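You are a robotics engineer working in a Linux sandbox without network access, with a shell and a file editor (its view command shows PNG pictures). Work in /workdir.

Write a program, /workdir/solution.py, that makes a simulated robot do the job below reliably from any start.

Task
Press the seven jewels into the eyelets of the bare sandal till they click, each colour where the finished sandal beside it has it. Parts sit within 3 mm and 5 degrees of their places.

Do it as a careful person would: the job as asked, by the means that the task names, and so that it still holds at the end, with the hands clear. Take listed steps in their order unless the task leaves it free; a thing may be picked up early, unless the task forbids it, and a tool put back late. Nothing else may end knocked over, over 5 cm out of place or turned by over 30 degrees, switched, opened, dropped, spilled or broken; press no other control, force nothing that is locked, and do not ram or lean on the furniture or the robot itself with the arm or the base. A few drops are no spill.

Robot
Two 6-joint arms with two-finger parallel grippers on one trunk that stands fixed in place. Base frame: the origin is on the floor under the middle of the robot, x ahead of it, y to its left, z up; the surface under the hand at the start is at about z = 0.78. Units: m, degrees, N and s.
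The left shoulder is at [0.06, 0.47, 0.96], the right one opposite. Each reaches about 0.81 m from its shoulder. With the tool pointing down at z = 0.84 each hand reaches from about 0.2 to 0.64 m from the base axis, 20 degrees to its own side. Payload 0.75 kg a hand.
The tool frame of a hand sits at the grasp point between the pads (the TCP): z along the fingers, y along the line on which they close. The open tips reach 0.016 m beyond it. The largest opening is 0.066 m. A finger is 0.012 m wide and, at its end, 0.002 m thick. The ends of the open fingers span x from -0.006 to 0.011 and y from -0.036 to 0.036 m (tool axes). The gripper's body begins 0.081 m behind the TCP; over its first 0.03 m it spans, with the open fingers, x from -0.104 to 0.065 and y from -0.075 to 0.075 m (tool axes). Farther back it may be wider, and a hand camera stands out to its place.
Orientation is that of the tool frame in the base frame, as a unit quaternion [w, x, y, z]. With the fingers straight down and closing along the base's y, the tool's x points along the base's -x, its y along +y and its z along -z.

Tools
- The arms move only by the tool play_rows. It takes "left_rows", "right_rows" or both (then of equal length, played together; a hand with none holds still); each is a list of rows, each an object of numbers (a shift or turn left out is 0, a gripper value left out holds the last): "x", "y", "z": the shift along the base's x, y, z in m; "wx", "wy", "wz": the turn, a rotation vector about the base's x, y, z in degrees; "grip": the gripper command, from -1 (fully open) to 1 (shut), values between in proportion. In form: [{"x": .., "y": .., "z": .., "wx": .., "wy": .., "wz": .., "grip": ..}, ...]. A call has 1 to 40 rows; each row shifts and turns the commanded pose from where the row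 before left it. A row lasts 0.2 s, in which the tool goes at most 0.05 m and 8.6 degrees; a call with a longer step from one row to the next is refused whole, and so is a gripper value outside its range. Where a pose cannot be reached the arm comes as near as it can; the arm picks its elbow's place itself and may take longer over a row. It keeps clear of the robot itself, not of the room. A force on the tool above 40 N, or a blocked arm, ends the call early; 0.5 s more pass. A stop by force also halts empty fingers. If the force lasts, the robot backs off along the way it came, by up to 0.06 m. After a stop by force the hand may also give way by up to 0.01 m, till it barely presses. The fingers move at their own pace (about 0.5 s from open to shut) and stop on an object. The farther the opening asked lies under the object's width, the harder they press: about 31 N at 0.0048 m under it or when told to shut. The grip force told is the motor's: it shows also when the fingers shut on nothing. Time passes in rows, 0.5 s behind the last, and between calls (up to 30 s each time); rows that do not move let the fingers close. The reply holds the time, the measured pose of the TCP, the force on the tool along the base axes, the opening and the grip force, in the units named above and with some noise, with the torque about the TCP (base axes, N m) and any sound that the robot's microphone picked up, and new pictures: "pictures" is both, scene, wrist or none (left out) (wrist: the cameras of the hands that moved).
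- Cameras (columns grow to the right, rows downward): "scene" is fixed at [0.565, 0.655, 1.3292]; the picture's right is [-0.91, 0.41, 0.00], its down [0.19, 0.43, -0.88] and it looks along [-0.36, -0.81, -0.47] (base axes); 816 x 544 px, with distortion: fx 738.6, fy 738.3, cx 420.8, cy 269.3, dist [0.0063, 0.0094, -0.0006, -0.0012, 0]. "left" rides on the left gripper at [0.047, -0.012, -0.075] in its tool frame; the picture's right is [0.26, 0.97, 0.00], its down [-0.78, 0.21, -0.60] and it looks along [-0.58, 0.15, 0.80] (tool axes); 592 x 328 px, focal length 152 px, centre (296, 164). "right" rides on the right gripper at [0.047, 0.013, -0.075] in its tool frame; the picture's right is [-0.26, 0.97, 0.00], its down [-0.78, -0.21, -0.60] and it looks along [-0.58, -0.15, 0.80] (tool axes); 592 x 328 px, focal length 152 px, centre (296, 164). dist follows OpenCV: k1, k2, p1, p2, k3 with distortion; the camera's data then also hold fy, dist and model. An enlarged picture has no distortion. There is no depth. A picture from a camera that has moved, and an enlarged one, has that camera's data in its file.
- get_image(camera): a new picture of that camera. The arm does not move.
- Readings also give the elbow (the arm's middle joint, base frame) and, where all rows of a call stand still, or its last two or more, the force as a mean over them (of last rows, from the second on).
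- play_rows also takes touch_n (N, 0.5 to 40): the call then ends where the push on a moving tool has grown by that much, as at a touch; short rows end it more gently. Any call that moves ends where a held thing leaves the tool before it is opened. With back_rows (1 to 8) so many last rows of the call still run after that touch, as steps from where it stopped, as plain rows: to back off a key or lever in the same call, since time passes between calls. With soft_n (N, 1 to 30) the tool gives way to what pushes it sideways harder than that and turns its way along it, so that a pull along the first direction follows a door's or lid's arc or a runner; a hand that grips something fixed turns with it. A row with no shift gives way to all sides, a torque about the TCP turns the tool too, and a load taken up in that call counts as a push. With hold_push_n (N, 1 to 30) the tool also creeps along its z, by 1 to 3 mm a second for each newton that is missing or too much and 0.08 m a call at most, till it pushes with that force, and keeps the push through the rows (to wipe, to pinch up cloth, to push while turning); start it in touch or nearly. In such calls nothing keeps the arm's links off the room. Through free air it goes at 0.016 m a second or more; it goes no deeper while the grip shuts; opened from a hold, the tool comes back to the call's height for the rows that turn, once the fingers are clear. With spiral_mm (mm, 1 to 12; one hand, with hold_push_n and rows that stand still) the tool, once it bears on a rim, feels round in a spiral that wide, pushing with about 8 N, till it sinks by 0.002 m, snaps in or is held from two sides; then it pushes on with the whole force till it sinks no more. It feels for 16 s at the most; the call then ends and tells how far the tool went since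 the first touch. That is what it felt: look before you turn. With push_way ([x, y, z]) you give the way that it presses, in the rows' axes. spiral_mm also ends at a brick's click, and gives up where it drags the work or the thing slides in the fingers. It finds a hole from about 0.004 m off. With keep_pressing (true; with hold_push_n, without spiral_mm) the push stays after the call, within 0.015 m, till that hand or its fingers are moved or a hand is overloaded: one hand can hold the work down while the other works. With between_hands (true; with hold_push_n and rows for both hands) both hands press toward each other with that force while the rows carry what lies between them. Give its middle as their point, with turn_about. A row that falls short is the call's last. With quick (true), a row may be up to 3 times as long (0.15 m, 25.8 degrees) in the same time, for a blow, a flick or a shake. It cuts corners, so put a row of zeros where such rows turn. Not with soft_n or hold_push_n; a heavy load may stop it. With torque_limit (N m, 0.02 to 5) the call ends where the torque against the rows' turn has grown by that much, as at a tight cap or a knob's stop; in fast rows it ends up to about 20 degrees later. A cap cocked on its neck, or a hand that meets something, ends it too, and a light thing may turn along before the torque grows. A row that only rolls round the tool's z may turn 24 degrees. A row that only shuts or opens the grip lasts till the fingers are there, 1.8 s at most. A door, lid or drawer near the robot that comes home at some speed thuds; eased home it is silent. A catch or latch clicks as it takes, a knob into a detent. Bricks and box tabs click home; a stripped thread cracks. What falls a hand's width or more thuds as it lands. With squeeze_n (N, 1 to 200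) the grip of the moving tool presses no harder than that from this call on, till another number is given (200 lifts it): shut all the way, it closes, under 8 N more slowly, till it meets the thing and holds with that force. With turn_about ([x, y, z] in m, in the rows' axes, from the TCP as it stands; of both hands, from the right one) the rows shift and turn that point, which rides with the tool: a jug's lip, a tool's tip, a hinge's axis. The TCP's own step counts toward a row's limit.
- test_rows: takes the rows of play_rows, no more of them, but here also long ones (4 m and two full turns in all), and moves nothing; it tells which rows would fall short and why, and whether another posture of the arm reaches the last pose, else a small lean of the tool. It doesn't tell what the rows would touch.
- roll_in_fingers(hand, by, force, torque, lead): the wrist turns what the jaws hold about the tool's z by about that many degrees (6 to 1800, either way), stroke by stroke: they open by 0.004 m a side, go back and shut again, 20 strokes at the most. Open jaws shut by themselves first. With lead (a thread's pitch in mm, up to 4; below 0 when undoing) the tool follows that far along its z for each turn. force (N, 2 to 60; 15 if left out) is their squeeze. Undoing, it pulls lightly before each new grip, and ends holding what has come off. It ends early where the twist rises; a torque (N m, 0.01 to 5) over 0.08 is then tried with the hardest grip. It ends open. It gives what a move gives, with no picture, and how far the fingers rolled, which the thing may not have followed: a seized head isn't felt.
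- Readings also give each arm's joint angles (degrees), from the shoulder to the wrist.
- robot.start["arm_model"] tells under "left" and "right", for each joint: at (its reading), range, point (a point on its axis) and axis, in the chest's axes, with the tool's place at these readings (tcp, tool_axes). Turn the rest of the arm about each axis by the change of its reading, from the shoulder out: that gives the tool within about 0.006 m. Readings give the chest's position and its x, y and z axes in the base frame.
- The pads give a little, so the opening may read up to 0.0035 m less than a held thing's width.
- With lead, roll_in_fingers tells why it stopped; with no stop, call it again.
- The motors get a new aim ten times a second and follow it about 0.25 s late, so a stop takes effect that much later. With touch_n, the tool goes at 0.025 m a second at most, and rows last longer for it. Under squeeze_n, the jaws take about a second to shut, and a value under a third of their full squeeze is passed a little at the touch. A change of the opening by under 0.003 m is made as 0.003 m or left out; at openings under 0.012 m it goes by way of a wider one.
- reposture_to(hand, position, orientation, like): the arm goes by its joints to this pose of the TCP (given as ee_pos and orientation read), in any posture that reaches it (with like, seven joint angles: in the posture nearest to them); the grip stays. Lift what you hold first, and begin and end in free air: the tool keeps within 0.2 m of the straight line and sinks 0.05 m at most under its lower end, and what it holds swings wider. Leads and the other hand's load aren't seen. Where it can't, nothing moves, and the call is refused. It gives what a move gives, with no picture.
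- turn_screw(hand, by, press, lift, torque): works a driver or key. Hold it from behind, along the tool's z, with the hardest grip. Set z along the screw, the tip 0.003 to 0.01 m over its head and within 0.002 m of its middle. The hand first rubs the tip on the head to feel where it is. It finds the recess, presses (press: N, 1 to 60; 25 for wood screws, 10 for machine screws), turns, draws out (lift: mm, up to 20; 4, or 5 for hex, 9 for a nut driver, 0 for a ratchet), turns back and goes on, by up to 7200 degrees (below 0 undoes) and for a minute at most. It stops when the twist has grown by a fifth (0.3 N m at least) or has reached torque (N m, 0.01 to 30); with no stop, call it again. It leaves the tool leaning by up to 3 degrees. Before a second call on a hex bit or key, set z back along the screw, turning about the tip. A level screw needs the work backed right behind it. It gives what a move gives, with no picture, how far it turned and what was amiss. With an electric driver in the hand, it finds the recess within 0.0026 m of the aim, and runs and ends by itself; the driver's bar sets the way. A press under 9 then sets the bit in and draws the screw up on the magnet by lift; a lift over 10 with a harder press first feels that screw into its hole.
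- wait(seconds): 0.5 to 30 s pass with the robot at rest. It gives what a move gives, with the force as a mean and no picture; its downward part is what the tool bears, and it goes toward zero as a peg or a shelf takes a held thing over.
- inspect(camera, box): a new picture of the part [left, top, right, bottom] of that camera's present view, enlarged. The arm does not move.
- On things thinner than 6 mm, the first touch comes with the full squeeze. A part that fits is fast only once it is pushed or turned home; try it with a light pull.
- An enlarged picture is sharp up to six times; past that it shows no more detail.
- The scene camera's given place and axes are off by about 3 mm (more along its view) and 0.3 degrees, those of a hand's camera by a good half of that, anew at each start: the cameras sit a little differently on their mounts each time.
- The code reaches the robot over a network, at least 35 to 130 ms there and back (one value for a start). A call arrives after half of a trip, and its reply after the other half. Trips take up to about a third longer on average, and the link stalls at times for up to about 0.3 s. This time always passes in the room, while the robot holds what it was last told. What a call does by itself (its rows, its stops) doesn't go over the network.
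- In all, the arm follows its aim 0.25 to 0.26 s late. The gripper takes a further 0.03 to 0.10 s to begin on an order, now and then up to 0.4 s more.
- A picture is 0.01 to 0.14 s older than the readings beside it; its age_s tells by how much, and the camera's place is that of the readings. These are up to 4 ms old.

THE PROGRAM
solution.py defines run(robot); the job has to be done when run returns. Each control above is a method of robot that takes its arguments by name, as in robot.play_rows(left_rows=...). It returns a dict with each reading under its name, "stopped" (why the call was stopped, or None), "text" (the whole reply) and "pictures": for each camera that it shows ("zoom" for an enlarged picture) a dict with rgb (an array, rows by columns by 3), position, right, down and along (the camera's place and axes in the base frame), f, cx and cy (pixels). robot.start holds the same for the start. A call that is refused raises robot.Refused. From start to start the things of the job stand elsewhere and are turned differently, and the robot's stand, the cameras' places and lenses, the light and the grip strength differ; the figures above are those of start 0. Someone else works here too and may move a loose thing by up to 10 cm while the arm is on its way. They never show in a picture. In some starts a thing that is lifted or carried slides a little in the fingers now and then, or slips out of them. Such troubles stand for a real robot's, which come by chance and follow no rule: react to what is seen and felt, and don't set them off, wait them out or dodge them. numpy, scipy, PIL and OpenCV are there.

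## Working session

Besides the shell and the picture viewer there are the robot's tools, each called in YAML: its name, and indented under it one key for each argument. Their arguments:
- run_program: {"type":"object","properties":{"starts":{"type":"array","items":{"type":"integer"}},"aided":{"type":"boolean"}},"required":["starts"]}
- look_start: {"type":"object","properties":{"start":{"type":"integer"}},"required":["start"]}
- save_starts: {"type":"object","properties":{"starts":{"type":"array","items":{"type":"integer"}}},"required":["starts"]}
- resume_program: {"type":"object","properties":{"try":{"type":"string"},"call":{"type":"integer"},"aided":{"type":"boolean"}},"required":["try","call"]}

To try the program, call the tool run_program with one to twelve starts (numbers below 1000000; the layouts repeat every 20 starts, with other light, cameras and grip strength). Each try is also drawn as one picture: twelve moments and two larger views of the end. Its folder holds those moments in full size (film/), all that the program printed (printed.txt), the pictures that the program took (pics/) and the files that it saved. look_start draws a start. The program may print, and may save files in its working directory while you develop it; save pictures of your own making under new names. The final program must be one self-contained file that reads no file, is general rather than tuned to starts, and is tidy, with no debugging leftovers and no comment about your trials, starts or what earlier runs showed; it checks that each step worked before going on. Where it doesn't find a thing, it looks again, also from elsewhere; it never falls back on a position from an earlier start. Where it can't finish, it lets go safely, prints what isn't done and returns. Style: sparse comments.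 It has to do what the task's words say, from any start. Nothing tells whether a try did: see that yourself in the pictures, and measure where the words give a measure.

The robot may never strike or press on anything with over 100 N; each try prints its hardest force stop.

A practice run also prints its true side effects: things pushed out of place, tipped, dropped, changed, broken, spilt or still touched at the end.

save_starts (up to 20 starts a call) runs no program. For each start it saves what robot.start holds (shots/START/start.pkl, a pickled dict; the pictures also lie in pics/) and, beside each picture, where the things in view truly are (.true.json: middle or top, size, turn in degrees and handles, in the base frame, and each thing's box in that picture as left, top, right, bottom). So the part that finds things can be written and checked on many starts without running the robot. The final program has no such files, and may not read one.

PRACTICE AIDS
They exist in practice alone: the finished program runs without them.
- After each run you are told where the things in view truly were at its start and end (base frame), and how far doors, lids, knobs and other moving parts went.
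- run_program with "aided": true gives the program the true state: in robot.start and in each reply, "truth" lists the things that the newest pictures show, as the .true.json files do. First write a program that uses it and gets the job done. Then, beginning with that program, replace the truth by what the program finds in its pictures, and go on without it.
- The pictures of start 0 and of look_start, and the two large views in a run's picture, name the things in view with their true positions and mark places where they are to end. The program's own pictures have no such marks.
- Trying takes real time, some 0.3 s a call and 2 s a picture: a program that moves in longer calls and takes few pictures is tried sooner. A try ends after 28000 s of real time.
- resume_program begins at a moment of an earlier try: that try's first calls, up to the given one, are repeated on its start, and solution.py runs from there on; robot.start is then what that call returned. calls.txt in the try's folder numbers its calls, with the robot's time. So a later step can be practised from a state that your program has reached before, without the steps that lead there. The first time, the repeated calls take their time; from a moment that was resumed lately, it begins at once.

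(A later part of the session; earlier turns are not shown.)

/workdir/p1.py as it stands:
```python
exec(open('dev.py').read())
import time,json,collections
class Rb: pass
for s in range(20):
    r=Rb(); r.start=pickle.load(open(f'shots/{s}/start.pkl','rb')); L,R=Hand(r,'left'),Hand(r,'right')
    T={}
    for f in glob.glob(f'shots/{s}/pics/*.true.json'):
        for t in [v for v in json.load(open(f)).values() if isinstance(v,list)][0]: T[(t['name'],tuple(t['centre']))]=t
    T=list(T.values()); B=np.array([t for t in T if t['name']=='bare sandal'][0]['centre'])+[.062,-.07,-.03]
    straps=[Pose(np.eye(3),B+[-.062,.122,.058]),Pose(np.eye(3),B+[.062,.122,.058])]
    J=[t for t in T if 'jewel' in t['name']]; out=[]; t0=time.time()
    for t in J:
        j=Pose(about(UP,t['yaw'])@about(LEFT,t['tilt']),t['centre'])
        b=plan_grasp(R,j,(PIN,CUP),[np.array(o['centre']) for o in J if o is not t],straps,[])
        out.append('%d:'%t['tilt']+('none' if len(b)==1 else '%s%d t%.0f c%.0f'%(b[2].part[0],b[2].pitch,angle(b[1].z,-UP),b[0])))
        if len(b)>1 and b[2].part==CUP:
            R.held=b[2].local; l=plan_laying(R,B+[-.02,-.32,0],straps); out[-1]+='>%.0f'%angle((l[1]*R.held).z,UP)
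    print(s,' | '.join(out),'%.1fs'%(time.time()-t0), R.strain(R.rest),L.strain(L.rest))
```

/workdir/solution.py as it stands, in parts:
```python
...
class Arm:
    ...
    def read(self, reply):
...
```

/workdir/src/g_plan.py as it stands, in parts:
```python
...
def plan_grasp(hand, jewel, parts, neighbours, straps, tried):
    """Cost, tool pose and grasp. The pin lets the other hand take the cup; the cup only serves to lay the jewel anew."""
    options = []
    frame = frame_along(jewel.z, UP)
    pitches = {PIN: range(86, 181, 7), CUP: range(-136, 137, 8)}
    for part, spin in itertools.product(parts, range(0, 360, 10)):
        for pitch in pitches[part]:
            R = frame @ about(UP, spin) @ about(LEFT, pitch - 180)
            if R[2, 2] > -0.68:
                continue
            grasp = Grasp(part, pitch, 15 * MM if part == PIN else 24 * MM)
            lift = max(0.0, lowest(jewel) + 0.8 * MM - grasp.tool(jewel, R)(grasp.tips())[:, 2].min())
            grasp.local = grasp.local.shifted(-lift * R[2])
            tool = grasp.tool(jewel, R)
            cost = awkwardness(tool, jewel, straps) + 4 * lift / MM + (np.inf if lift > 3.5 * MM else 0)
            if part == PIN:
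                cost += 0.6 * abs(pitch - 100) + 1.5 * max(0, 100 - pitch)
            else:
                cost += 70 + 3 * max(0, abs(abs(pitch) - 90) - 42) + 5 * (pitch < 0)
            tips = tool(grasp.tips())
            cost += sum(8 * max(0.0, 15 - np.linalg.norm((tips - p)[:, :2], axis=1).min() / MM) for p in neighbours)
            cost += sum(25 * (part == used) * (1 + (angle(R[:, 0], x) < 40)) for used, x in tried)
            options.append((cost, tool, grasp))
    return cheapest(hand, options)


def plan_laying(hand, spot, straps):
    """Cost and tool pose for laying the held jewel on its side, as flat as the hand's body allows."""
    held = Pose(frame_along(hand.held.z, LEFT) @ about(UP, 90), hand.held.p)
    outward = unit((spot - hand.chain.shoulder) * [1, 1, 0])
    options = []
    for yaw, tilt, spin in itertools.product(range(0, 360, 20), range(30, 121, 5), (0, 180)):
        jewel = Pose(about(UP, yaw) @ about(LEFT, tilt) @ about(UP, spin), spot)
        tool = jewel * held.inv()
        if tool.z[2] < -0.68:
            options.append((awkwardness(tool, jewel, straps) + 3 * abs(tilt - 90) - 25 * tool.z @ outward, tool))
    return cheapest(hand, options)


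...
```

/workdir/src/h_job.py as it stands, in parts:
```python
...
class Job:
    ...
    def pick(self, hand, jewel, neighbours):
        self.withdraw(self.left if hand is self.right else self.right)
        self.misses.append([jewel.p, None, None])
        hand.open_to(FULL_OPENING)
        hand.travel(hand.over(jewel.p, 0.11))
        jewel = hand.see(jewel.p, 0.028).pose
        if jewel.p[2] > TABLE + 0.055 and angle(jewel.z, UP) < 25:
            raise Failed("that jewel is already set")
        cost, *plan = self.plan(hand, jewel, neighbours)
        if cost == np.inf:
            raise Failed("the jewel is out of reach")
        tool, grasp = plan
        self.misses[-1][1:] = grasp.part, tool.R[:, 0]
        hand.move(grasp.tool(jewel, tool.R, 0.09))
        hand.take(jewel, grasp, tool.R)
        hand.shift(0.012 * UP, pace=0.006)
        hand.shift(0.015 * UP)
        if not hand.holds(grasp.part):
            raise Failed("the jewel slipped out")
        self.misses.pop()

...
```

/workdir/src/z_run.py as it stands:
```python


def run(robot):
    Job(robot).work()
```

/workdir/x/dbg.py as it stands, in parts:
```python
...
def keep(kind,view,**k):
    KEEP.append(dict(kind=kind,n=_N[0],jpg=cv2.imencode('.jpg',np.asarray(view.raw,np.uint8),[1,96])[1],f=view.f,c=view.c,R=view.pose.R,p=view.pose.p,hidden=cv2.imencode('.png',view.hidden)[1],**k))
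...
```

```bash
cd /workdir && sed -i "s/B=np.array(\[t for t in T if t\['name'\]=='bare sandal'\]\[0\]\['centre'\])+\[.062,-.07,-.03\]/B=np.array(([t['centre'] for t in T if t['name']=='sandal board']+[np.add(t['centre'],[.062,-.07,-.03]) for t in T if t['name']=='bare sandal']+[[.44,.1,.792]])[0])/" p1.py && python3 p1.py
```

```text
0 90:p100 t10 c9 | 90:p100 t10 c9 | 90:p100 t10 c9 | 90:p100 t10 c9 | 90:p107 t20 c56 | 50:c48 t2 c72>90 | 0:c-40 t40 c150>70 1.0s 0 0
1 0:c-40 t40 c150>75 | 90:p86 t4 c33 | 0:c-40 t40 c150>75 | 0:c-40 t40 c150>75 | 90:p86 t4 c40 | 90:p100 t10 c9 | 0:c-40 t40 c150>75 1.2s 0 0
2 0:c-40 t40 c150>70 | 90:p100 t10 c11 | 90:p100 t10 c9 | 90:p100 t10 c9 | 90:p93 t30 c85 | 90:p100 t22 c49 | 90:p114 t26 c76 1.1s 0 0
3 90:p100 t10 c9 | 90:p100 t10 c9 | 90:p100 t10 c9 | 0:c-40 t40 c150>70 | 90:p100 t10 c9 | 90:p100 t10 c9 | 0:c-40 t40 c150>70 1.0s 0 0
4 90:p100 t10 c9 | 90:p100 t10 c9 | 180:p177 t3 c49 | 90:p100 t10 c9 | 90:p114 t24 c35 | 0:c-40 t40 c150>70 | 90:p100 t10 c17 0.9s 0 0
5 0:c-40 t40 c150>75 | 90:p100 t10 c9 | 90:p100 t10 c9 | 90:p100 t10 c9 | 90:p93 t10 c42 | 90:p100 t10 c13 | 0:c-40 t40 c150>75 0.9s 0 0
6 0:c-40 t40 c150>75 | 90:p100 t10 c9 | 90:p100 t10 c9 | 180:p177 t3 c49 | 180:p177 t3 c49 | 90:p100 t10 c9 | 90:p93 t10 c43 0.9s 0 0
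7 90:p100 t10 c9 | 90:p100 t10 c9 | 90:p100 t10 c9 | 90:p100 t10 c9 | 90:p93 t3 c22 | 90:p100 t22 c55 | 90:p107 t17 c22 0.9s 0 0
8 90:p100 t10 c9 | 144:p142 t2 c27 | 90:p100 t10 c9 | 90:p100 t10 c11 | 90:p100 t10 c9 | 90:p100 t10 c54 | 90:p100 t14 c28 0.8s 0 0
9 90:p100 t10 c9 | 90:p100 t10 c9 | 90:p100 t10 c9 | 90:p100 t10 c9 | 90:p100 t10 c9 | 0:c-40 t40 c150>70 | 0:c-40 t40 c150>70 1.0s 0 0
10 90:p100 t10 c13 | 122:p121 t1 c13 | 90:p100 t10 c9 | 0:c-40 t40 c150>75 | 144:p114 t34 c52 | 90:p100 t10 c9 | 90:p100 t10 c9 1.1s 0 0
11 90:p100 t10 c9 | 180:p177 t3 c49 | 90:p100 t10 c9 | 90:p100 t10 c9 | 90:p100 t22 c49 | 0:c-40 t40 c150>70 | 90:p100 t22 c70 1.1s 0 0
12 90:p100 t10 c9 | 90:p100 t10 c24 | 90:p100 t10 c9 | 90:p100 t10 c9 | 90:p100 t14 c38 | 90:p100 t10 c15 | 0:c-40 t40 c150>70 0.9s 0 0
13 90:c-88 t2 c79>90 | 90:p100 t10 c9 | 90:p100 t10 c9 | 90:p100 t10 c9 | 90:p100 t10 c17 | 180:p177 t3 c49 | 0:c-40 t40 c150>75 1.0s 0 0
14 90:p100 t10 c9 | 0:c-40 t40 c150>70 | 0:c-40 t40 c150>70 | 90:p100 t14 c30 | 90:p100 t10 c9 | 0:c-40 t40 c150>70 | 0:c-40 t40 c150>70 1.1s 0 0
15 90:p100 t14 c28 | 90:p100 t10 c9 | 0:c-40 t40 c150>75 | 90:p100 t10 c9 | 90:p100 t10 c9 | 90:p100 t10 c9 | 180:p177 t3 c49 0.9s 0 0
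16 90:p100 t14 c28 | 180:p177 t3 c49 | 90:p100 t14 c28 | 90:p100 t10 c9 | 90:p100 t10 c19 | 0:c-40 t40 c150>70 | 0:c-40 t40 c150>70 1.0s 0 0
17 90:p100 t10 c28 | 90:p100 t10 c31 | 90:p100 t10 c9 | 90:p100 t10 c9 | 90:p100 t10 c9 | 90:p86 t4 c36 | 90:p107 t17 c22 0.8s 0 0
18 90:p100 t10 c9 | 90:p86 t4 c38 | 90:p100 t10 c9 | 90:p100 t10 c9 | 90:none | 90:p100 t10 c17 | 0:c-40 t40 c150>70 1.1s 0 0
19 90:p100 t10 c9 | 0:c-40 t40 c150>75 | 0:c-40 t40 c150>75 | 90:p100 t10 c9 | 90:p100 t10 c9 | 90:p100 t10 c9 | 0:c-40 t40 c150>75 1.1s 0 0
```

```bash
cd /workdir && sed -i 's/+ 3 \* abs(tilt - 90) - 25/+ 2 * abs(tilt - 90) + 4 * max(0, 78 - tilt) - 25/; s/CUP: range(-136, 137, 8)/CUP: range(-134, 135, 7)/' src/g_plan.py && cat > build.py <<'E'
import glob,sys
s=''.join(open(f).read() for f in sorted(glob.glob('/workdir/src/*.py')) if len(sys.argv)<2 or 'z_' not in f)
if len(sys.argv)>1: s+='\n\n'+open('/workdir/x/lib.py').read()+''.join('\n\n'+open(f).read() for f in sys.argv[1:])
compile(s,'solution','exec')
open('/workdir/solution.py','w').write(s)
E
python3 p1.py | head -3; python3 build.py x/dbg.py
```

```text
0 90:p100 t10 c9 | 90:p100 t10 c9 | 90:p100 t10 c9 | 90:p100 t10 c9 | 90:p107 t20 c56 | 50:c48 t2 c72>85 | 0:c-43 t43 c150>75 1.1s 0 0
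1 0:c-43 t43 c150>75 | 90:p86 t4 c33 | 0:c-43 t43 c150>75 | 0:c-43 t43 c150>75 | 90:p86 t4 c40 | 90:p100 t10 c9 | 0:c-43 t43 c150>75 1.2s 0 0
2 0:c-43 t43 c150>75 | 90:p100 t10 c11 | 90:p100 t10 c9 | 90:p100 t10 c9 | 90:p93 t30 c85 | 90:p100 t22 c49 | 90:p114 t26 c76 1.2s 0 0
```

run_program:
  starts: [7,14]

```text
start 7: the program ran to its end; ended at 27 s after 21 calls; force stops 0; side effects: none; picture: runs/016_start7/film.png
truly, at the start (base frame, m): red jewel middle [0.333, -0.075, 0.8], turned 139.0 degrees; white jewel middle [0.285, 0.042, 0.8], turned 98.0 degrees; white jewel middle [0.376, -0.067, 0.8], turned 94.0 degrees; green jewel middle [0.281, -0.07, 0.8], turned 150.0 degrees; green jewel middle [0.452, -0.096, 0.788], turned -83.0 degrees; blue jewel middle [0.358, 0.071, 0.8], turned -38.0 degrees; blue jewel middle [0.4, 0.059, 0.8], turned 41.0 degrees; bare sandal middle [0.328, 0.22, 0.822], turned 90.0 degrees; sandal board middle [0.39, 0.15, 0.792], turned -90.0 degrees; finished sandal middle [0.452, 0.22, 0.829], turned 90.0 degrees; olive duster middle [0.606, 0.284, 0.793], its own corners [[0.668, 0.346, 0.781], [0.549, 0.325, 0.782], [0.549, 0.254, 0.782], [0.67, 0.248, 0.782]], 36% lying open
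truly, at the end (base frame, m): red jewel middle [0.333, -0.075, 0.8], turned 139.0 degrees; white jewel middle [0.285, 0.042, 0.8], turned 98.0 degrees; white jewel middle [0.376, -0.067, 0.8], turned 94.0 degrees; green jewel middle [0.281, -0.07, 0.8], turned 150.0 degrees; green jewel middle [0.452, -0.096, 0.788], turned -83.0 degrees; blue jewel middle [0.358, 0.071, 0.8], turned -38.0 degrees; blue jewel middle [0.4, 0.059, 0.8], turned 41.0 degrees; bare sandal middle [0.328, 0.22, 0.822], turned 90.0 degrees; finished sandal middle [0.452, 0.22, 0.829], turned 90.0 degrees; sandal board middle [0.39, 0.15, 0.792], turned -90.0 degrees; olive duster middle [0.606, 0.284, 0.793], its own corners [[0.668, 0.346, 0.781], [0.549, 0.325, 0.782], [0.549, 0.254, 0.782], [0.67, 0.248, 0.782]], 36% lying open; school shoe middle [0.621, 0.425, 0.815], turned 4.0 degrees; left small cupboard door middle [0.774, 0.009, 1.002], turned to 0.0 degrees (shut 0.0, open 112.0); school shoe middle [0.619, 0.535, 0.815], turned 4.0 degrees; right small cupboard door middle [0.774, -0.269, 1.002], turned to 0.0 degrees (shut 0.0, open 112.0); tie of the olive duster middle [0.705, 0.28, 0.782]
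truly, parts that move: left small cupboard door turns from 0 (shut) to 112 (open) degrees: 0 at the start, 0 to 0 on the way, 0 at the end; right small cupboard door turns from 0 (shut) to 112 (open) degrees: 0 at the start, 0 to 0 on the way, 0 at the end
1))))
                                                        ~~~~^^^
  File "solution.py", line 23, in unit
    return v / np.maximum(np.linalg.norm(v, axis=-1, keepdims=True), 1e-12)
                          ~~~~~~~~~~~~~~^^^^^^^^^^^^^^^^^^^^^^^^^^^
    return sqrt(add.reduce(s, axis=axis, keepdims=keepdims))
                ~~~~~~~~~~^^^^^^^^^^^^^^^^^^^^^^^^^^^^^^^^^
numpy.exceptions.AxisError: axis -1 is out of bounds for array of dimension 0

clicked 0 filled 0 cpu 4

start 14: the program ran to its end; ended at 29 s after 22 calls; force stops 0; side effects: none; picture: runs/016_start14/film.png
truly, at the start (base frame, m): red jewel middle [0.371, -0.135, 0.788], turned 78.0 degrees; white jewel middle [0.31, 0.007, 0.807], turned -90.0 degrees; white jewel middle [0.39, -0.037, 0.807], turned -90.0 degrees; green jewel middle [0.335, -0.108, 0.788], turned 54.0 degrees; green jewel middle [0.415, -0.099, 0.788], turned -70.0 degrees; blue jewel middle [0.35, 0.007, 0.807], turned -90.0 degrees; blue jewel middle [0.39, 0.007, 0.807], turned -90.0 degrees; bare sandal middle [0.328, 0.22, 0.822], turned 90.0 degrees; sandal board middle [0.39, 0.15, 0.792], turned -90.0 degrees; finished sandal middle [0.452, 0.22, 0.829], turned 90.0 degrees; middle bench drawer middle [0.406, 0.17, 0.662], slid to 0.0 (shut 0.0, open 0.33); olive duster middle [0.606, 0.284, 0.793], its own corners [[0.668, 0.346, 0.781], [0.549, 0.325, 0.782], [0.549, 0.255, 0.782], [0.67, 0.249, 0.782]], 36% lying open
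truly, at the end (base frame, m): red jewel middle [0.371, -0.135, 0.788], turned 78.0 degrees; white jewel middle [0.31, 0.007, 0.807], turned -90.0 degrees; white jewel middle [0.39, -0.037, 0.807], turned -90.0 degrees; green jewel middle [0.335, -0.108, 0.788], turned 54.0 degrees; green jewel middle [0.415, -0.099, 0.788], turned -70.0 degrees; blue jewel middle [0.35, 0.007, 0.807], turned -90.0 degrees; blue jewel middle [0.39, 0.007, 0.807], turned -90.0 degrees; bare sandal middle [0.328, 0.22, 0.822], turned 90.0 degrees; finished sandal middle [0.452, 0.22, 0.829], turned 90.0 degrees; sandal board middle [0.39, 0.15, 0.792], turned -90.0 degrees; olive duster middle [0.606, 0.284, 0.793], its own corners [[0.668, 0.346, 0.781], [0.549, 0.325, 0.782], [0.549, 0.255, 0.782], [0.67, 0.249, 0.782]], 36% lying open; school shoe middle [0.621, 0.425, 0.815], turned 4.0 degrees; school shoe middle [0.619, 0.535, 0.815], turned 4.0 degrees; right small cupboard door middle [0.774, -0.269, 1.002], turned to 0.0 degrees (shut 0.0, open 112.0); left small cupboard door middle [0.774, 0.009, 1.002], turned to 0.0 degrees (shut 0.0, open 112.0); tie of the olive duster middle [0.705, 0.28, 0.782]
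truly, parts that move: middle bench drawer slides from 0 (shut) to 330 (open) mm: 0 at the start, 0 to 0 on the way, 0 at the end; right bench drawer slides from 0 (shut) to 330 (open) mm: 0 at the start, 0 to 0 on the way, 0 at the end; left small cupboard door turns from 0 (shut) to 112 (open) degrees: 0 at the start, 0 to 0 on the way, 0 at the end; right small cupboard door turns from 0 (shut) to 112 (open) degrees: 0 at the start, 0 to 0 on the way, 0 at the end
1))))
                                                        ~~~~^^^
  File "solution.py", line 23, in unit
    return v / np.maximum(np.linalg.norm(v, axis=-1, keepdims=True), 1e-12)
                          ~~~~~~~~~~~~~~^^^^^^^^^^^^^^^^^^^^^^^^^^^
    return sqrt(add.reduce(s, axis=axis, keepdims=keepdims))
                ~~~~~~~~~~^^^^^^^^^^^^^^^^^^^^^^^^^^^^^^^^^
numpy.exceptions.AxisError: axis -1 is out of bounds for array of dimension 0

clicked 0 filled 0 cpu 5
```

```bash
cd /workdir && cut -c1-220 runs/016_start7/log.txt | head -60
```

```text
   3    3.5   calib 0.65 [-3.7 -1.1  1.7]
   6    7.2   calib 0.73 [ 0.1 -0.4 -4.3]
   6    7.2 STUDY_SANDALS
   6    7.2 SEEK_STRAP
   8   10.5   n0 guesses [400. 170. 849.] [(array([449.8, 269.2, 849. ]), 0.53), (array([323.8, 270.8, 849. ]), 0.47), (array([377.3, 246.7, 877.5]), 0.0), (array([544.2, 248.2, 849. ]), 0.0)]
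   9   10.5   n1 strap s0.40 [445.  265.9 861.8] [ 1.35  3.44 -1.25] ooooooo
  10   10.5   n2 strap s0.96 [323.1 268.2 853.5] [-0.98  1.44 -1.07] ooooooo
  10   10.5   rings True
  10   10.5 SEEK_STRAP
  12   13.3   n3 guesses [403.1 268.2 849. ] [(array([448.3, 265.5, 849. ]), 0.52), (array([322.3, 267. , 849. ]), 0.48), (array([377.4, 252.4, 878.1]), 0.0), (array([485.1, 240.1, 878.1]), 0.09)]
  13   13.3   n4 strap s0.88 [445.7 264.6 850. ] [-0.64  0.78 -0.98] xxxxxxx
  13   13.3   rings True
  14   13.3   tones [[197, 75, 79], [227, 220, 211], [225, 218, 208], [78, 170, 110], [76, 169, 108], [76, 103, 192], [75, 103, 192]]
  15   16.6 FETCH
  18   20.6   n5 survey [358.9 -33.5 795. ]
  18   20.6     spot [335.4 -85.  795. ] 0.92 tilt 89
  18   20.6     spot [411.4  46.  795. ] 0.88 tilt 124
  18   20.6     spot [281.4 -78.  795. ] 0.95 tilt 90
  18   20.6     spot [369.4  57.  795. ] 0.9 tilt 93
  18   20.6     spot [380.4 -78.  795. ] 0.91 tilt 93
  18   20.6     spot [293.4  37.  795. ] 0.89 tilt 92
  18   20.6     spot [ 450.4 -111.   795. ] 0.49 tilt 155
  18   20.6     spot [439.4 -29.  795. ] -0.01 tilt 112
  18   20.6     spot [301.4  24.  795. ] 0.84 tilt 122
  18   20.6     spot [399.4  -6.  795. ] -0.18 tilt 127
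  18   20.6 PICK right
  21   26.9   n6 jewel s0.86 fit0.89 at [378.4 -70.1 797.4] tilt 94 local [26.4 11.4 95. ] [0.25 0.97 0.08] tone [190. 189. 183.]
  21   26.9 Traceback (most recent call last):
  File "solution.py", line 1359, in run
    try: job.work()
         ~~~~~~~~^^
  File "solution.py", line 1254, in work
    self.step()
    ~~~~~~~~~^^
  File "solution.py", line 1302, in g
    try: r=f(*a,**k)
           ~^^^^^^^^
  File "solution.py", line 1244, in step
    self.fetch()
    ~~~~~~~~~~^^
  File "solution.py", line 1302, in g
    try: r=f(*a,**k)
           ~^^^^^^^^
  File "solution.py", line 1081, in fetch
    return self.pick(*min(choices, key=lambda choice: choice[0])[1:])
           ~~~~~~~~~^^^^^^^^^^^^^^^^^^^^^^^^^^^^^^^^^^^^^^^^^^^^^^^^^
  File "solution.py", line 1302, in g
    try: r=f(*a,**k)
           ~^^^^^^^^
  File "solution.py", line 1092, in pick
    cost, *plan = self.plan(hand, jewel, neighbours)
                  ~~~~~~~~~^^^^^^^^^^^^^^^^^^^^^^^^^
  File "solution.py", line 1065, in plan
    return plan_grasp(hand, jewel, parts, [jewel.p + d for d in neighbours], self.straps, tried)
  File "solution.py", line 911, in plan_grasp
    cost += sum(25 * (part == used) * (1 + (angle(R[:, 0], x) < 40)) for used, x in tried)
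            ~~~^^^^^^^^^^^^^^^^^^^^^^^^^^^^^^^^^^^^^^^^^^^^^^^^^^^^^^^^^^^^^^^^^^^^^^^^^^^
  File "solution.py", line 911, in <genexpr>
    cost += sum(25 * (part == used) * (1 + (angle(R[:, 0], x) < 40)) for used, x in tried)
                                            ~~~~~^^^^^^^^^^^^
```

```bash
cd /workdir && sed -i 's/self.misses.append(\[jewel.p, None, None\])/self.misses.append([jewel.p, None, UP])/' src/h_job.py && python3 build.py x/dbg.py
```

```text
(no output)
```

run_program:
  starts: [7]

```text
start 7: the program ran to its end; ended at 1043 s after 668 calls; force stops 0; side effects: js jewel1 is still touched; picture: runs/017_start7/film.png
truly, at the start (base frame, m): red jewel middle [0.333, -0.075, 0.8], turned 139.0 degrees; white jewel middle [0.285, 0.042, 0.8], turned 98.0 degrees; white jewel middle [0.376, -0.067, 0.8], turned 94.0 degrees; green jewel middle [0.281, -0.07, 0.8], turned 150.0 degrees; green jewel middle [0.452, -0.096, 0.788], turned -83.0 degrees; blue jewel middle [0.358, 0.071, 0.8], turned -38.0 degrees; blue jewel middle [0.4, 0.059, 0.8], turned 41.0 degrees; bare sandal middle [0.328, 0.22, 0.822], turned 90.0 degrees; sandal board middle [0.39, 0.15, 0.792], turned -90.0 degrees; finished sandal middle [0.452, 0.22, 0.829], turned 90.0 degrees; olive duster middle [0.606, 0.284, 0.793], its own corners [[0.668, 0.346, 0.781], [0.549, 0.325, 0.782], [0.549, 0.254, 0.782], [0.67, 0.248, 0.782]], 36% lying open
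truly, at the end (base frame, m): red jewel middle [0.328, 0.268, 0.853], turned -65.0 degrees; white jewel middle [0.326, 0.329, 0.966], turned -42.0 degrees; white jewel middle [0.356, 0.267, 0.853], turned -90.0 degrees; green jewel middle [0.284, -0.063, 0.8], turned 76.0 degrees; green jewel middle [0.314, 0.299, 0.851], turned -96.0 degrees; blue jewel middle [0.342, 0.236, 0.856], turned 45.0 degrees; blue jewel middle [0.312, 0.237, 0.856], turned -135.0 degrees; bare sandal middle [0.327, 0.22, 0.822], turned 89.0 degrees; finished sandal middle [0.453, 0.22, 0.829], turned 90.0 degrees; sandal board middle [0.391, 0.15, 0.792], turned -90.0 degrees; olive duster middle [0.606, 0.284, 0.793], its own corners [[0.668, 0.346, 0.781], [0.549, 0.325, 0.782], [0.549, 0.254, 0.782], [0.67, 0.248, 0.782]], 36% lying open; school shoe middle [0.621, 0.425, 0.815], turned 4.0 degrees; school shoe middle [0.619, 0.535, 0.815], turned 4.0 degrees; tie of the olive duster middle [0.705, 0.28, 0.782]
truly, parts that move: left small cupboard door turns from 0 (shut) to 112 (open) degrees: 0 at the start, 0 to 0 on the way, 0 at the end; right small cupboard door turns from 0 (shut) to 112 (open) degrees: 0 at the start, 0 to 0 on the way, 0 at the end
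trying again: something is in the fingers' way
trying again: something is in the fingers' way
trying again: something is in the fingers' way
trying again: the fingers did not close on the jewel
trying again: something is in the fingers' way
trying again: something is in the fingers' way
trying again: something is in the fingers' way
trying again: something is in the fingers' way
trying again: the fingers did not close on the jewel
trying again: the sandal is not where it was
trying again: the sandal is not where it was
trying again: the sandal is not where it was
trying again: the sandal is not where it was
clicked 5 filled 5 cpu 71
```

```bash
cd /workdir; grep -v '    spot' runs/017_start7/log.txt | cut -c1-190 | sed -n '14,75p'
```

```text
  15   17.0 FETCH
  18   20.9   n5 survey [359.7 -33.5 795. ]
  18   20.9 PICK right
  21   27.2   n6 jewel s0.87 fit0.90 at [378.4 -70.  797.7] tilt 94 local [25.9 11.4 92.1] [0.25 0.97 0.07] tone [191. 191. 183.]
  22   30.9  take right pin 100 tilt 6 want [17.6  0.  11.8] q [ 48.  38.  83.   6.  56. 120.]
  25   33.8   n7 jewel s0.85 fit0.87 at [377.2 -67.  797.4] tilt 93 local [29.2  0.4 52.1] [ 0.99 -0.02  0.15] tone [217. 217. 211.]
  27   35.5   n8 jewel s0.92 fit0.94 at [376.6 -65.7 798.8] tilt 93 local [20.7 -1.6 28.9] [ 0.98 -0.    0.18] tone [207. 208. 202.]
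  29   37.4   n9 jewel s0.81 fit0.82 at [376.3 -65.5 797.6] tilt 95 local [18.1 -0.7 12.3] [ 0.98 -0.01  0.21] tone [192. 193. 187.]
  29   37.4   misfit 0.46
  30   39.7    right grip 1 {'squeeze_n': 6} w 4.1 F [-6.25 -7.52  2.17] [381.8 -83.3 807.5]
  31   41.1    right grip 1 {'squeeze_n': 200} w 3.3 F [-5.71 -6.91  1.74] [381.9 -83.3 807.4]
  33   44.6 HAND_OVER
  34   44.6   n10 jewel s0.85 fit0.85 at [378.3 -61.1 826.9] tilt 92 local [18.  -0.4 11.2] [ 0.99 -0.01  0.16] tone [213. 215. 211.]
  37   49.6   n11 jewel s0.81 fit0.82 at [374.   29.8 899.1] tilt 50 local [18.1 -0.2 11.1] [ 0.99 -0.01  0.16] tone [203. 204. 198.]
  40   53.8   n12 jewel s0.86 fit0.96 at [382.2  24.6 906.7] tilt 48 local [  9.6 -13.2  92.3] [ 0.04 -0.01 -1.  ] tone [206. 202. 198.]
  40   53.8  take left cup 0 tilt 50 want [ 3.5  0.  14. ] q [42. 24. 98. 62. 38. -2.]
  43   56.9   n13 jewel s0.85 fit0.87 at [382.3  24.1 905.3] tilt 49 local [ 7.8 -3.9 54.3] [-0.01  0.02 -1.  ] tone [210. 208. 203.]
  45   58.6   n14 jewel s0.88 fit0.89 at [382.9  23.7 904.8] tilt 49 local [ 5.5 -0.3 29.4] [-0.02  0.   -1.  ] tone [221. 218. 213.]
  47   60.6   n15 jewel s0.85 fit0.87 at [383.2  23.8 904.9] tilt 49 local [ 2.5  0.  13.8] [-0. -0. -1.] tone [191. 190. 185.]
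  47   60.6   misfit 0.43
  48   63.1    left grip 1 {'squeeze_n': 6} w 15.2 F [-4.61  4.11  1.45] [385.6  32.7 913.9]
  49   64.5    left grip 1 {'squeeze_n': 200} w 14.4 F [-5.56  4.62  1.25] [385.7  32.6 914. ]
  52   73.2 SET_JEWEL
  53   73.2   n16 jewel s0.94 fit0.95 at [384.4  22.7 905.4] tilt 49 local [ 1.1  0.2 12.5] [-0.  0. -1.] tone [160. 162. 160.]
  53   73.2   eyelet 1 [0.69 0.04 0.05 0.48 0.5  0.6  0.61]
  55   76.6   n17 strap s0.98 [324.5 268.3 851.7] [-1.23  0.76 -0.32] ooooooo
  56   76.6   n18 jewel s0.95 fit0.96 at [353.6 269.4 924.9] tilt 2 local [ 1.4  0.2 12.1] [-0.   -0.01 -1.  ] tone [159. 156. 144.]
  58   79.0   n19 strap s0.95 [325.4 268.9 851.8] [-0.88  0.53 -0.17] ooooooo
  59   79.0   n20 jewel s0.94 fit0.96 at [352.8 269.5 879.4] tilt 1 local [ 1.2  0.3 12.4] [ 0. -0. -1.] tone [178. 173. 162.]
  59   79.0   offset h25 [-0.8  0.1 24.1] F [ 1.8 -0.4  4.3] held [ 1.2  0.3 12.4]
  61   81.0   n21 strap s0.91 [325.7 269.1 851.5] [-0.56  0.69 -0.12] ooooooo
  62   81.0   n22 jewel s0.95 fit0.97 at [352.3 270.  865.6] tilt 1 local [ 1.2  0.3 12.3] [ 0. -0. -1.] tone [172. 168. 160.]
  62   81.0   offset h11 [-1.3  1.  10.8] F [-0.5  0.8  2.5] held [ 1.2  0.3 12.3]
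  64   82.9   n23 strap s0.95 [325.8 268.9 851.6] [-0.73  0.78 -0.16] ooooooo
  65   82.9   n24 jewel s0.90 fit0.92 at [353.6 269.6 866. ] tilt 1 local [ 1.2  0.2 12.3] [ 0. -0. -1.] tone [165. 161. 153.]
  65   82.9   offset h11 [-0.3  0.6 10.9] F [ 5.1 -3.  -1.9] held [ 1.2  0.2 12.3]
  67   84.9   n25 strap s0.94 [326.1 269.3 851.8] [-0.56  0.66 -0.08] ooooooo
  67   84.9   offset h0 [-0.2 -0.5  0.8] F [-1.7  1.7  4.6] held [ 1.4  0.2 11.8]
  68   88.2   !! play_rows {'heard': 'snap'}
  68   88.2    left grip None {'hold_push_n': 13, 'push_way': [-0.011506773260809563, -0.009718292112705277, -0.9998865680503645]} w 14.4 F [-1.69  2.66 14.52] [356.5 268.8 864.3]
  70   92.2 FETCH
  75  100.4   n26 survey [359.7 -33.5 795. ]
  75  100.4 PICK right
  78  107.0   n27 jewel s0.91 fit0.92 at [286.  -67.2 794.4] tilt 95 local [19.6  7.9 97.1] [0.96 0.28 0.09] tone [ 77. 152. 100.]
  79  109.3  take right pin 100 tilt 5 want [17.6  0.  11.8] q [57. 35. 89.  5. 58. 70.]
  82  112.4   n28 jewel s0.81 fit0.82 at [283.  -64.8 798.7] tilt 92 local [28.4  4.4 47.5] [ 0.99 -0.01  0.11] tone [ 56. 143.  86.]
  84  114.1   n29 jewel s0.87 fit0.89 at [282.1 -64.4 799.5] tilt 92 local [20.8 -2.3 27.5] [ 0.98 -0.01  0.18] tone [ 52. 143.  86.]
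  86  116.0   n30 jewel s0.83 fit0.85 at [282.5 -63.9 798.7] tilt 94 local [18.5  2.9 15.8] [ 0.98 -0.    0.2 ] tone [ 71. 148.  90.]
  86  116.0   misfit 2.19
  88  117.6   n31 jewel s0.85 fit0.86 at [282.8 -63.6 798.3] tilt 95 local [18.9  3.  15.1] [0.98 0.01 0.2 ] tone [ 76. 159.  98.]
  88  117.6   misfit 1.95
  88  117.6 FAILED something is in the fingers' way
  88  117.6 BACK_OFF
  90  121.8 FETCH
  95  129.5   n32 survey [359.7 -33.5 795. ]
  95  129.5 PICK right
  98  136.0   n33 jewel s0.89 fit0.91 at [ 453.7 -103.2  782.8] tilt 86 local [ 19.6  10.5 116.8] [-0.08 -0.99 -0.07] tone [37. 95. 50.]
  99  140.2  take right pin 86 tilt 0 want [19.6  0.   8.4] q [ 45.  51.  60.   0.  68. -50.]
 102  143.4   n34 jewel s0.84 fit0.87 at [ 453.  -100.4  787.4] tilt 89 local [22.2 -2.7 39.8] [ 1.   -0.01 -0.03] tone [33. 89. 48.]
 104  145.1   n35 jewel s0.88 fit0.91 at [452.4 -99.6 787.9] tilt 88 local [20.7  0.9 26. ] [ 1.   -0.   -0.08] tone [38. 88. 47.]
 106  147.0   n36 jewel s0.86 fit0.90 at [452.5 -99.1 787.9] tilt 89 local [20.4  3.  19.1] [ 1.    0.   -0.07] tone [41. 94. 51.]
 106  147.0   misfit 5.04
```

```bash
cd /workdir
cat > lg.py <<'E'
import sys,re
# lg.py RUN [before]: context of failures
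L=[l for l in open(f'/workdir/runs/{sys.argv[1]}/log.txt').read().split('\n') if '    spot' not in l]
n=int(sys.argv[2]) if len(sys.argv)>2 else 4
show=set()
for i,l in enumerate(L):
    if 'FAILED' in l or ('!!' in l and 'snap' not in l) or 'Traceback' in l:
        show|=set(range(max(0,i-n),i+1))
        for j in range(i,max(0,i-25),-1):
            if ' take ' in L[j]: show.add(j); break
p=-2
for i in sorted(show):
    if i!=p+1: print('--')
    p=i; print(re.sub(r'\s+',' ',re.sub(r" tone .*|, 'push_way[^}]*",'',L[i]))[:150])
E
python3 lg.py 017_start7 4
```

```text
--
 79 109.3 take right pin 100 tilt 5 want [17.6 0. 11.8] q [57. 35. 89. 5. 58. 70.]
--
 86 116.0 n30 jewel s0.83 fit0.85 at [282.5 -63.9 798.7] tilt 94 local [18.5 2.9 15.8] [ 0.98 -0. 0.2 ]
 86 116.0 misfit 2.19
 88 117.6 n31 jewel s0.85 fit0.86 at [282.8 -63.6 798.3] tilt 95 local [18.9 3. 15.1] [0.98 0.01 0.2 ]
 88 117.6 misfit 1.95
 88 117.6 FAILED something is in the fingers' way
--
 99 140.2 take right pin 86 tilt 0 want [19.6 0. 8.4] q [ 45. 51. 60. 0. 68. -50.]
 102 143.4 n34 jewel s0.84 fit0.87 at [ 453. -100.4 787.4] tilt 89 local [22.2 -2.7 39.8] [ 1. -0.01 -0.03]
 104 145.1 n35 jewel s0.88 fit0.91 at [452.4 -99.6 787.9] tilt 88 local [20.7 0.9 26. ] [ 1. -0. -0.08]
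 106 147.0 n36 jewel s0.86 fit0.90 at [452.5 -99.1 787.9] tilt 89 local [20.4 3. 19.1] [ 1. 0. -0.07]
 106 147.0 misfit 5.04
 106 147.0 FAILED something is in the fingers' way
--
 185 269.9 take right pin 93 tilt 3 want [18.7 0. 10.2] q [ 63. 49. 62. 2. 68. 129.]
 188 273.0 n61 jewel s0.91 fit0.93 at [293.4 45.8 799. ] tilt 93 local [28.5 1.8 47.1] [0.99 0.01 0.1 ]
 190 274.7 n62 jewel s0.91 fit0.92 at [293.3 46.6 800.2] tilt 93 local [21.3 -0.4 26.4] [1. 0.01 0.04]
 192 276.6 n63 jewel s0.90 fit0.91 at [292.7 46.9 800. ] tilt 93 local [17.4 -4.5 21.6] [ 1. -0. 0.07]
 192 276.6 misfit 5.57
 192 276.6 FAILED something is in the fingers' way
--
 271 415.6 take right pin 93 tilt 30 want [18.6 1.5 12.9] q [ 68. 52. 61. -27. 47. -39.]
--
 282 425.6 misfit 1.17
 284 427.3 n92 jewel s0.88 fit0.89 at [366.2 74.6 802.8] tilt 90 local [19.2 3.2 14. ] [1. 0.01 0.05]
 284 427.3 misfit 0.92
 285 429.3 right grip 1 {'squeeze_n': 6} w 0.0 F [ 0. -1.08 -3.76] [351.4 89.2 816.5]
 286 430.5 FAILED the fingers did not close on the jewel
--
 297 454.0 take right pin 100 tilt 5 want [17.6 0. 11.8] q [56. 35. 88. 6. 58. 70.]
--
 304 460.5 n97 jewel s0.85 fit0.87 at [282.6 -63.6 798.6] tilt 94 local [20.9 1.7 17.2] [ 0.98 -0.01 0.21]
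 304 460.5 misfit 3.22
 306 462.1 n98 jewel s0.85 fit0.86 at [283.1 -63.5 799. ] tilt 94 local [21.7 1.9 15.5] [0.99 0. 0.17]
 306 462.1 misfit 3.59
 306 462.1 FAILED something is in the fingers' way
 306 462.1 BACK_OFF
 308 466.2 !! far off right [ 6.3 -6. 8.3] F [ 1.3 0.9 -5.8]
--
 404 621.0 take right pin 86 tilt 1 want [19.6 0. 8.4] q [ 44. 51. 61. 1. 68. -51.]
 407 624.2 n128 jewel s0.84 fit0.87 at [ 453.3 -100.6 787.5] tilt 89 local [22.1 -2.3 43.4] [ 1. -0. -0.04]
 409 625.9 n129 jewel s0.85 fit0.88 at [452.4 -99.6 787.8] tilt 89 local [21.1 -0.1 25.9] [ 1. -0. -0.07]
 411 627.8 n130 jewel s0.86 fit0.90 at [452.6 -98.9 787.8] tilt 89 local [20.2 -0.1 19. ] [ 1. -0. -0.08]
 411 627.8 misfit 4.81
 411 627.8 FAILED something is in the fingers' way
 411 627.8 BACK_OFF
 413 631.8 !! far off right [ 0.3 0.1 12.7] F [ 1.2 2.5 -7.2]
--
 422 650.8 take right pin 93 tilt 3 want [18.7 0. 10.2] q [ 63. 49. 61. 2. 68. 129.]
 425 653.9 n133 jewel s0.91 fit0.92 at [293.8 46. 799. ] tilt 93 local [27.6 1.4 47.2] [1. 0. 0.08]
 427 655.6 n134 jewel s0.89 fit0.90 at [293.5 46.8 799.8] tilt 93 local [22.4 0.5 25.9] [1. 0. 0.05]
 429 657.5 n135 jewel s0.90 fit0.91 at [293.1 47.4 799.9] tilt 93 local [18.5 -5. 21.6] [1. 0. 0.07]
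 429 657.5 misfit 5.64
 429 657.5 FAILED something is in the fingers' way
 429 657.5 BACK_OFF
 431 661.5 !! far off right [ 1.6 -0.1 12.4] F [ 2.2 2.4 -6.5]
--
 440 677.9 take right cup 97 tilt 2 want [ 3.5 0. 11. ] q [59. 34. 90. 3. 56. 74.]
 443 680.8 n138 jewel s0.70 fit0.71 at [285.4 -65.2 795.8] tilt 96 local [10.7 2.7 50.6] [ 0.99 -0.02 0.14]
 445 682.8 n139 jewel s0.87 fit0.89 at [283.5 -63.4 800.2] tilt 92 local [ 9.1 1.4 22.5] [1. 0.01 0.06]
 447 684.6 n140 jewel s0.87 fit0.88 at [282.9 -63.3 800.1] tilt 92 local [ 7.3 -1.8 20.3] [ 0.99 -0.01 0.11]
 447 684.6 misfit 4.06
 447 684.6 FAILED something is in the fingers' way
--
 568 891.4 take right pin 93 tilt 5 want [18.7 0. 10.2] q [ 45. 27. 111. -4. 38. -149.]
--
 573 896.5 n174 jewel s0.82 fit0.83 at [ 367.5 -178.8 786.4] tilt 91 local [19.6 0.4 26.2] [ 1. -0.01 0.02]
 575 898.4 n175 jewel s0.81 fit0.82 at [ 367.2 -177.9 787. ] tilt 91 local [19.8 -2.1 10. ] [ 1. -0. 0.05]
 575 898.4 misfit 0.95
 576 900.5 right grip 1 {'squeeze_n': 6} w 0.4 F [-3.54 -5.76 10.48] [ 351. -190.9 795.9]
 577 902.9 FAILED the fingers did not close on the jewel
--
 607 966.1 take left cup 0 tilt 46 want [ 3.5 0. 14. ] q [ 46. 20. 106. 71. 22. -10.]
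--
 622 988.8 n188 strap s0.88 [326.2 266. 850.9] [-0.65 0.9 -0.93] xxooxxx
 624 991.2 n189 strap s0.65 [327.3 266.7 850.8] [-0.4 1.08 -0.72] xxooxxx
 624 991.2 offset h25 [-2.5 -0.5 23.3] F [ 2.3 -0.5 4.1] held [ 6.2 0.3 13.5]
 626 992.9 n190 strap s0.49 [327.9 266.7 850.6] [ 0. 1.02 -0.48] xxooxxx
 626 992.9 FAILED the sandal is not where it was
--
 634 1002.9 offset h25 [-2. -0.5 25.4] F [ 2.3 -0.7 4.8] held [ 6.2 0.2 13.4]
 636 1004.7 n194 strap s0.54 [327.8 267. 850.7] [-0.28 1.03 -0.61] xxooxxx
 636 1004.7 offset h11 [-0.4 -0.3 11.5] F [ 1.6 -1. 4.8] held [ 6.3 0.2 13.2]
 638 1006.4 n195 strap s0.40 [328.1 267.3 850.6] [-0.41 1.12 -0.53] xxooxxx
 638 1006.4 FAILED the sandal is not where it was
--
 648 1018.0 offset h11 [-1. 0.3 12.4] F [1.1 0. 4.6] held [ 6.2 0.2 13.4]
 650 1019.8 n200 strap s0.55 [326.7 267.8 850.6] [-0.09 0.95 -0.96] xxooxxx
 650 1019.8 offset h11 [ 0.4 0.4 10.6] F [ 0.7 -0.5 3.1] held [ 6.3 0.2 13.2]
 652 1021.5 n201 strap s0.40 [326.8 267.8 850.7] [-0.56 1.1 -1.07] xxooxxx
 652 1021.5 FAILED the sandal is not where it was
--
 660 1031.4 offset h25 [-1.1 -0.5 25.2] F [ 2.2 -1.3 5.2] held [ 6.2 0.3 13.4]
 662 1033.1 n205 strap s0.55 [326.6 268. 850.5] [-0.2 0.99 -1.02] xxooxxx
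 662 1033.1 offset h11 [-0.2 0.2 11.3] F [-0.2 -1.8 4.9] held [ 6.3 0.2 13.2]
 664 1034.9 n206 strap s0.40 [326.6 268.5 850.8] [-0.33 1.14 -0.93] xxooxxx
 664 1034.9 FAILED the sandal is not where it was
```

```bash
cd /workdir && ls && wc -l src/* x/dbg.py && cat build.py
```

```text
a1.py
a2.py
a3.py
a4.py
a5.py
a6.py
build.py
dev.py
e1.py
e2.py
e3.py
e4.py
exlib.py
j1.py
j2.py
j3.py
j4.py
kin.py
lg.py
mont.py
p1.py
pics
runs
s1.py
shots
solution.py
src
start0
t.py
t2.py
v
x
   94 src/a_base.py
  215 src/b_view.py
  155 src/c_arm.py
  129 src/d_jewel.py
  103 src/e_strap.py
  157 src/f_hand.py
   99 src/g_plan.py
  308 src/h_job.py
    4 src/z_run.py
   71 x/dbg.py
 1335 total
import glob,sys
s=''.join(open(f).read() for f in sorted(glob.glob('/workdir/src/*.py')) if len(sys.argv)<2 or 'z_' not in f)
if len(sys.argv)>1: s+='\n\n'+open('/workdir/x/lib.py').read()+''.join('\n\n'+open(f).read() for f in sys.argv[1:])
compile(s,'solution','exec')
open('/workdir/solution.py','w').write(s)
```

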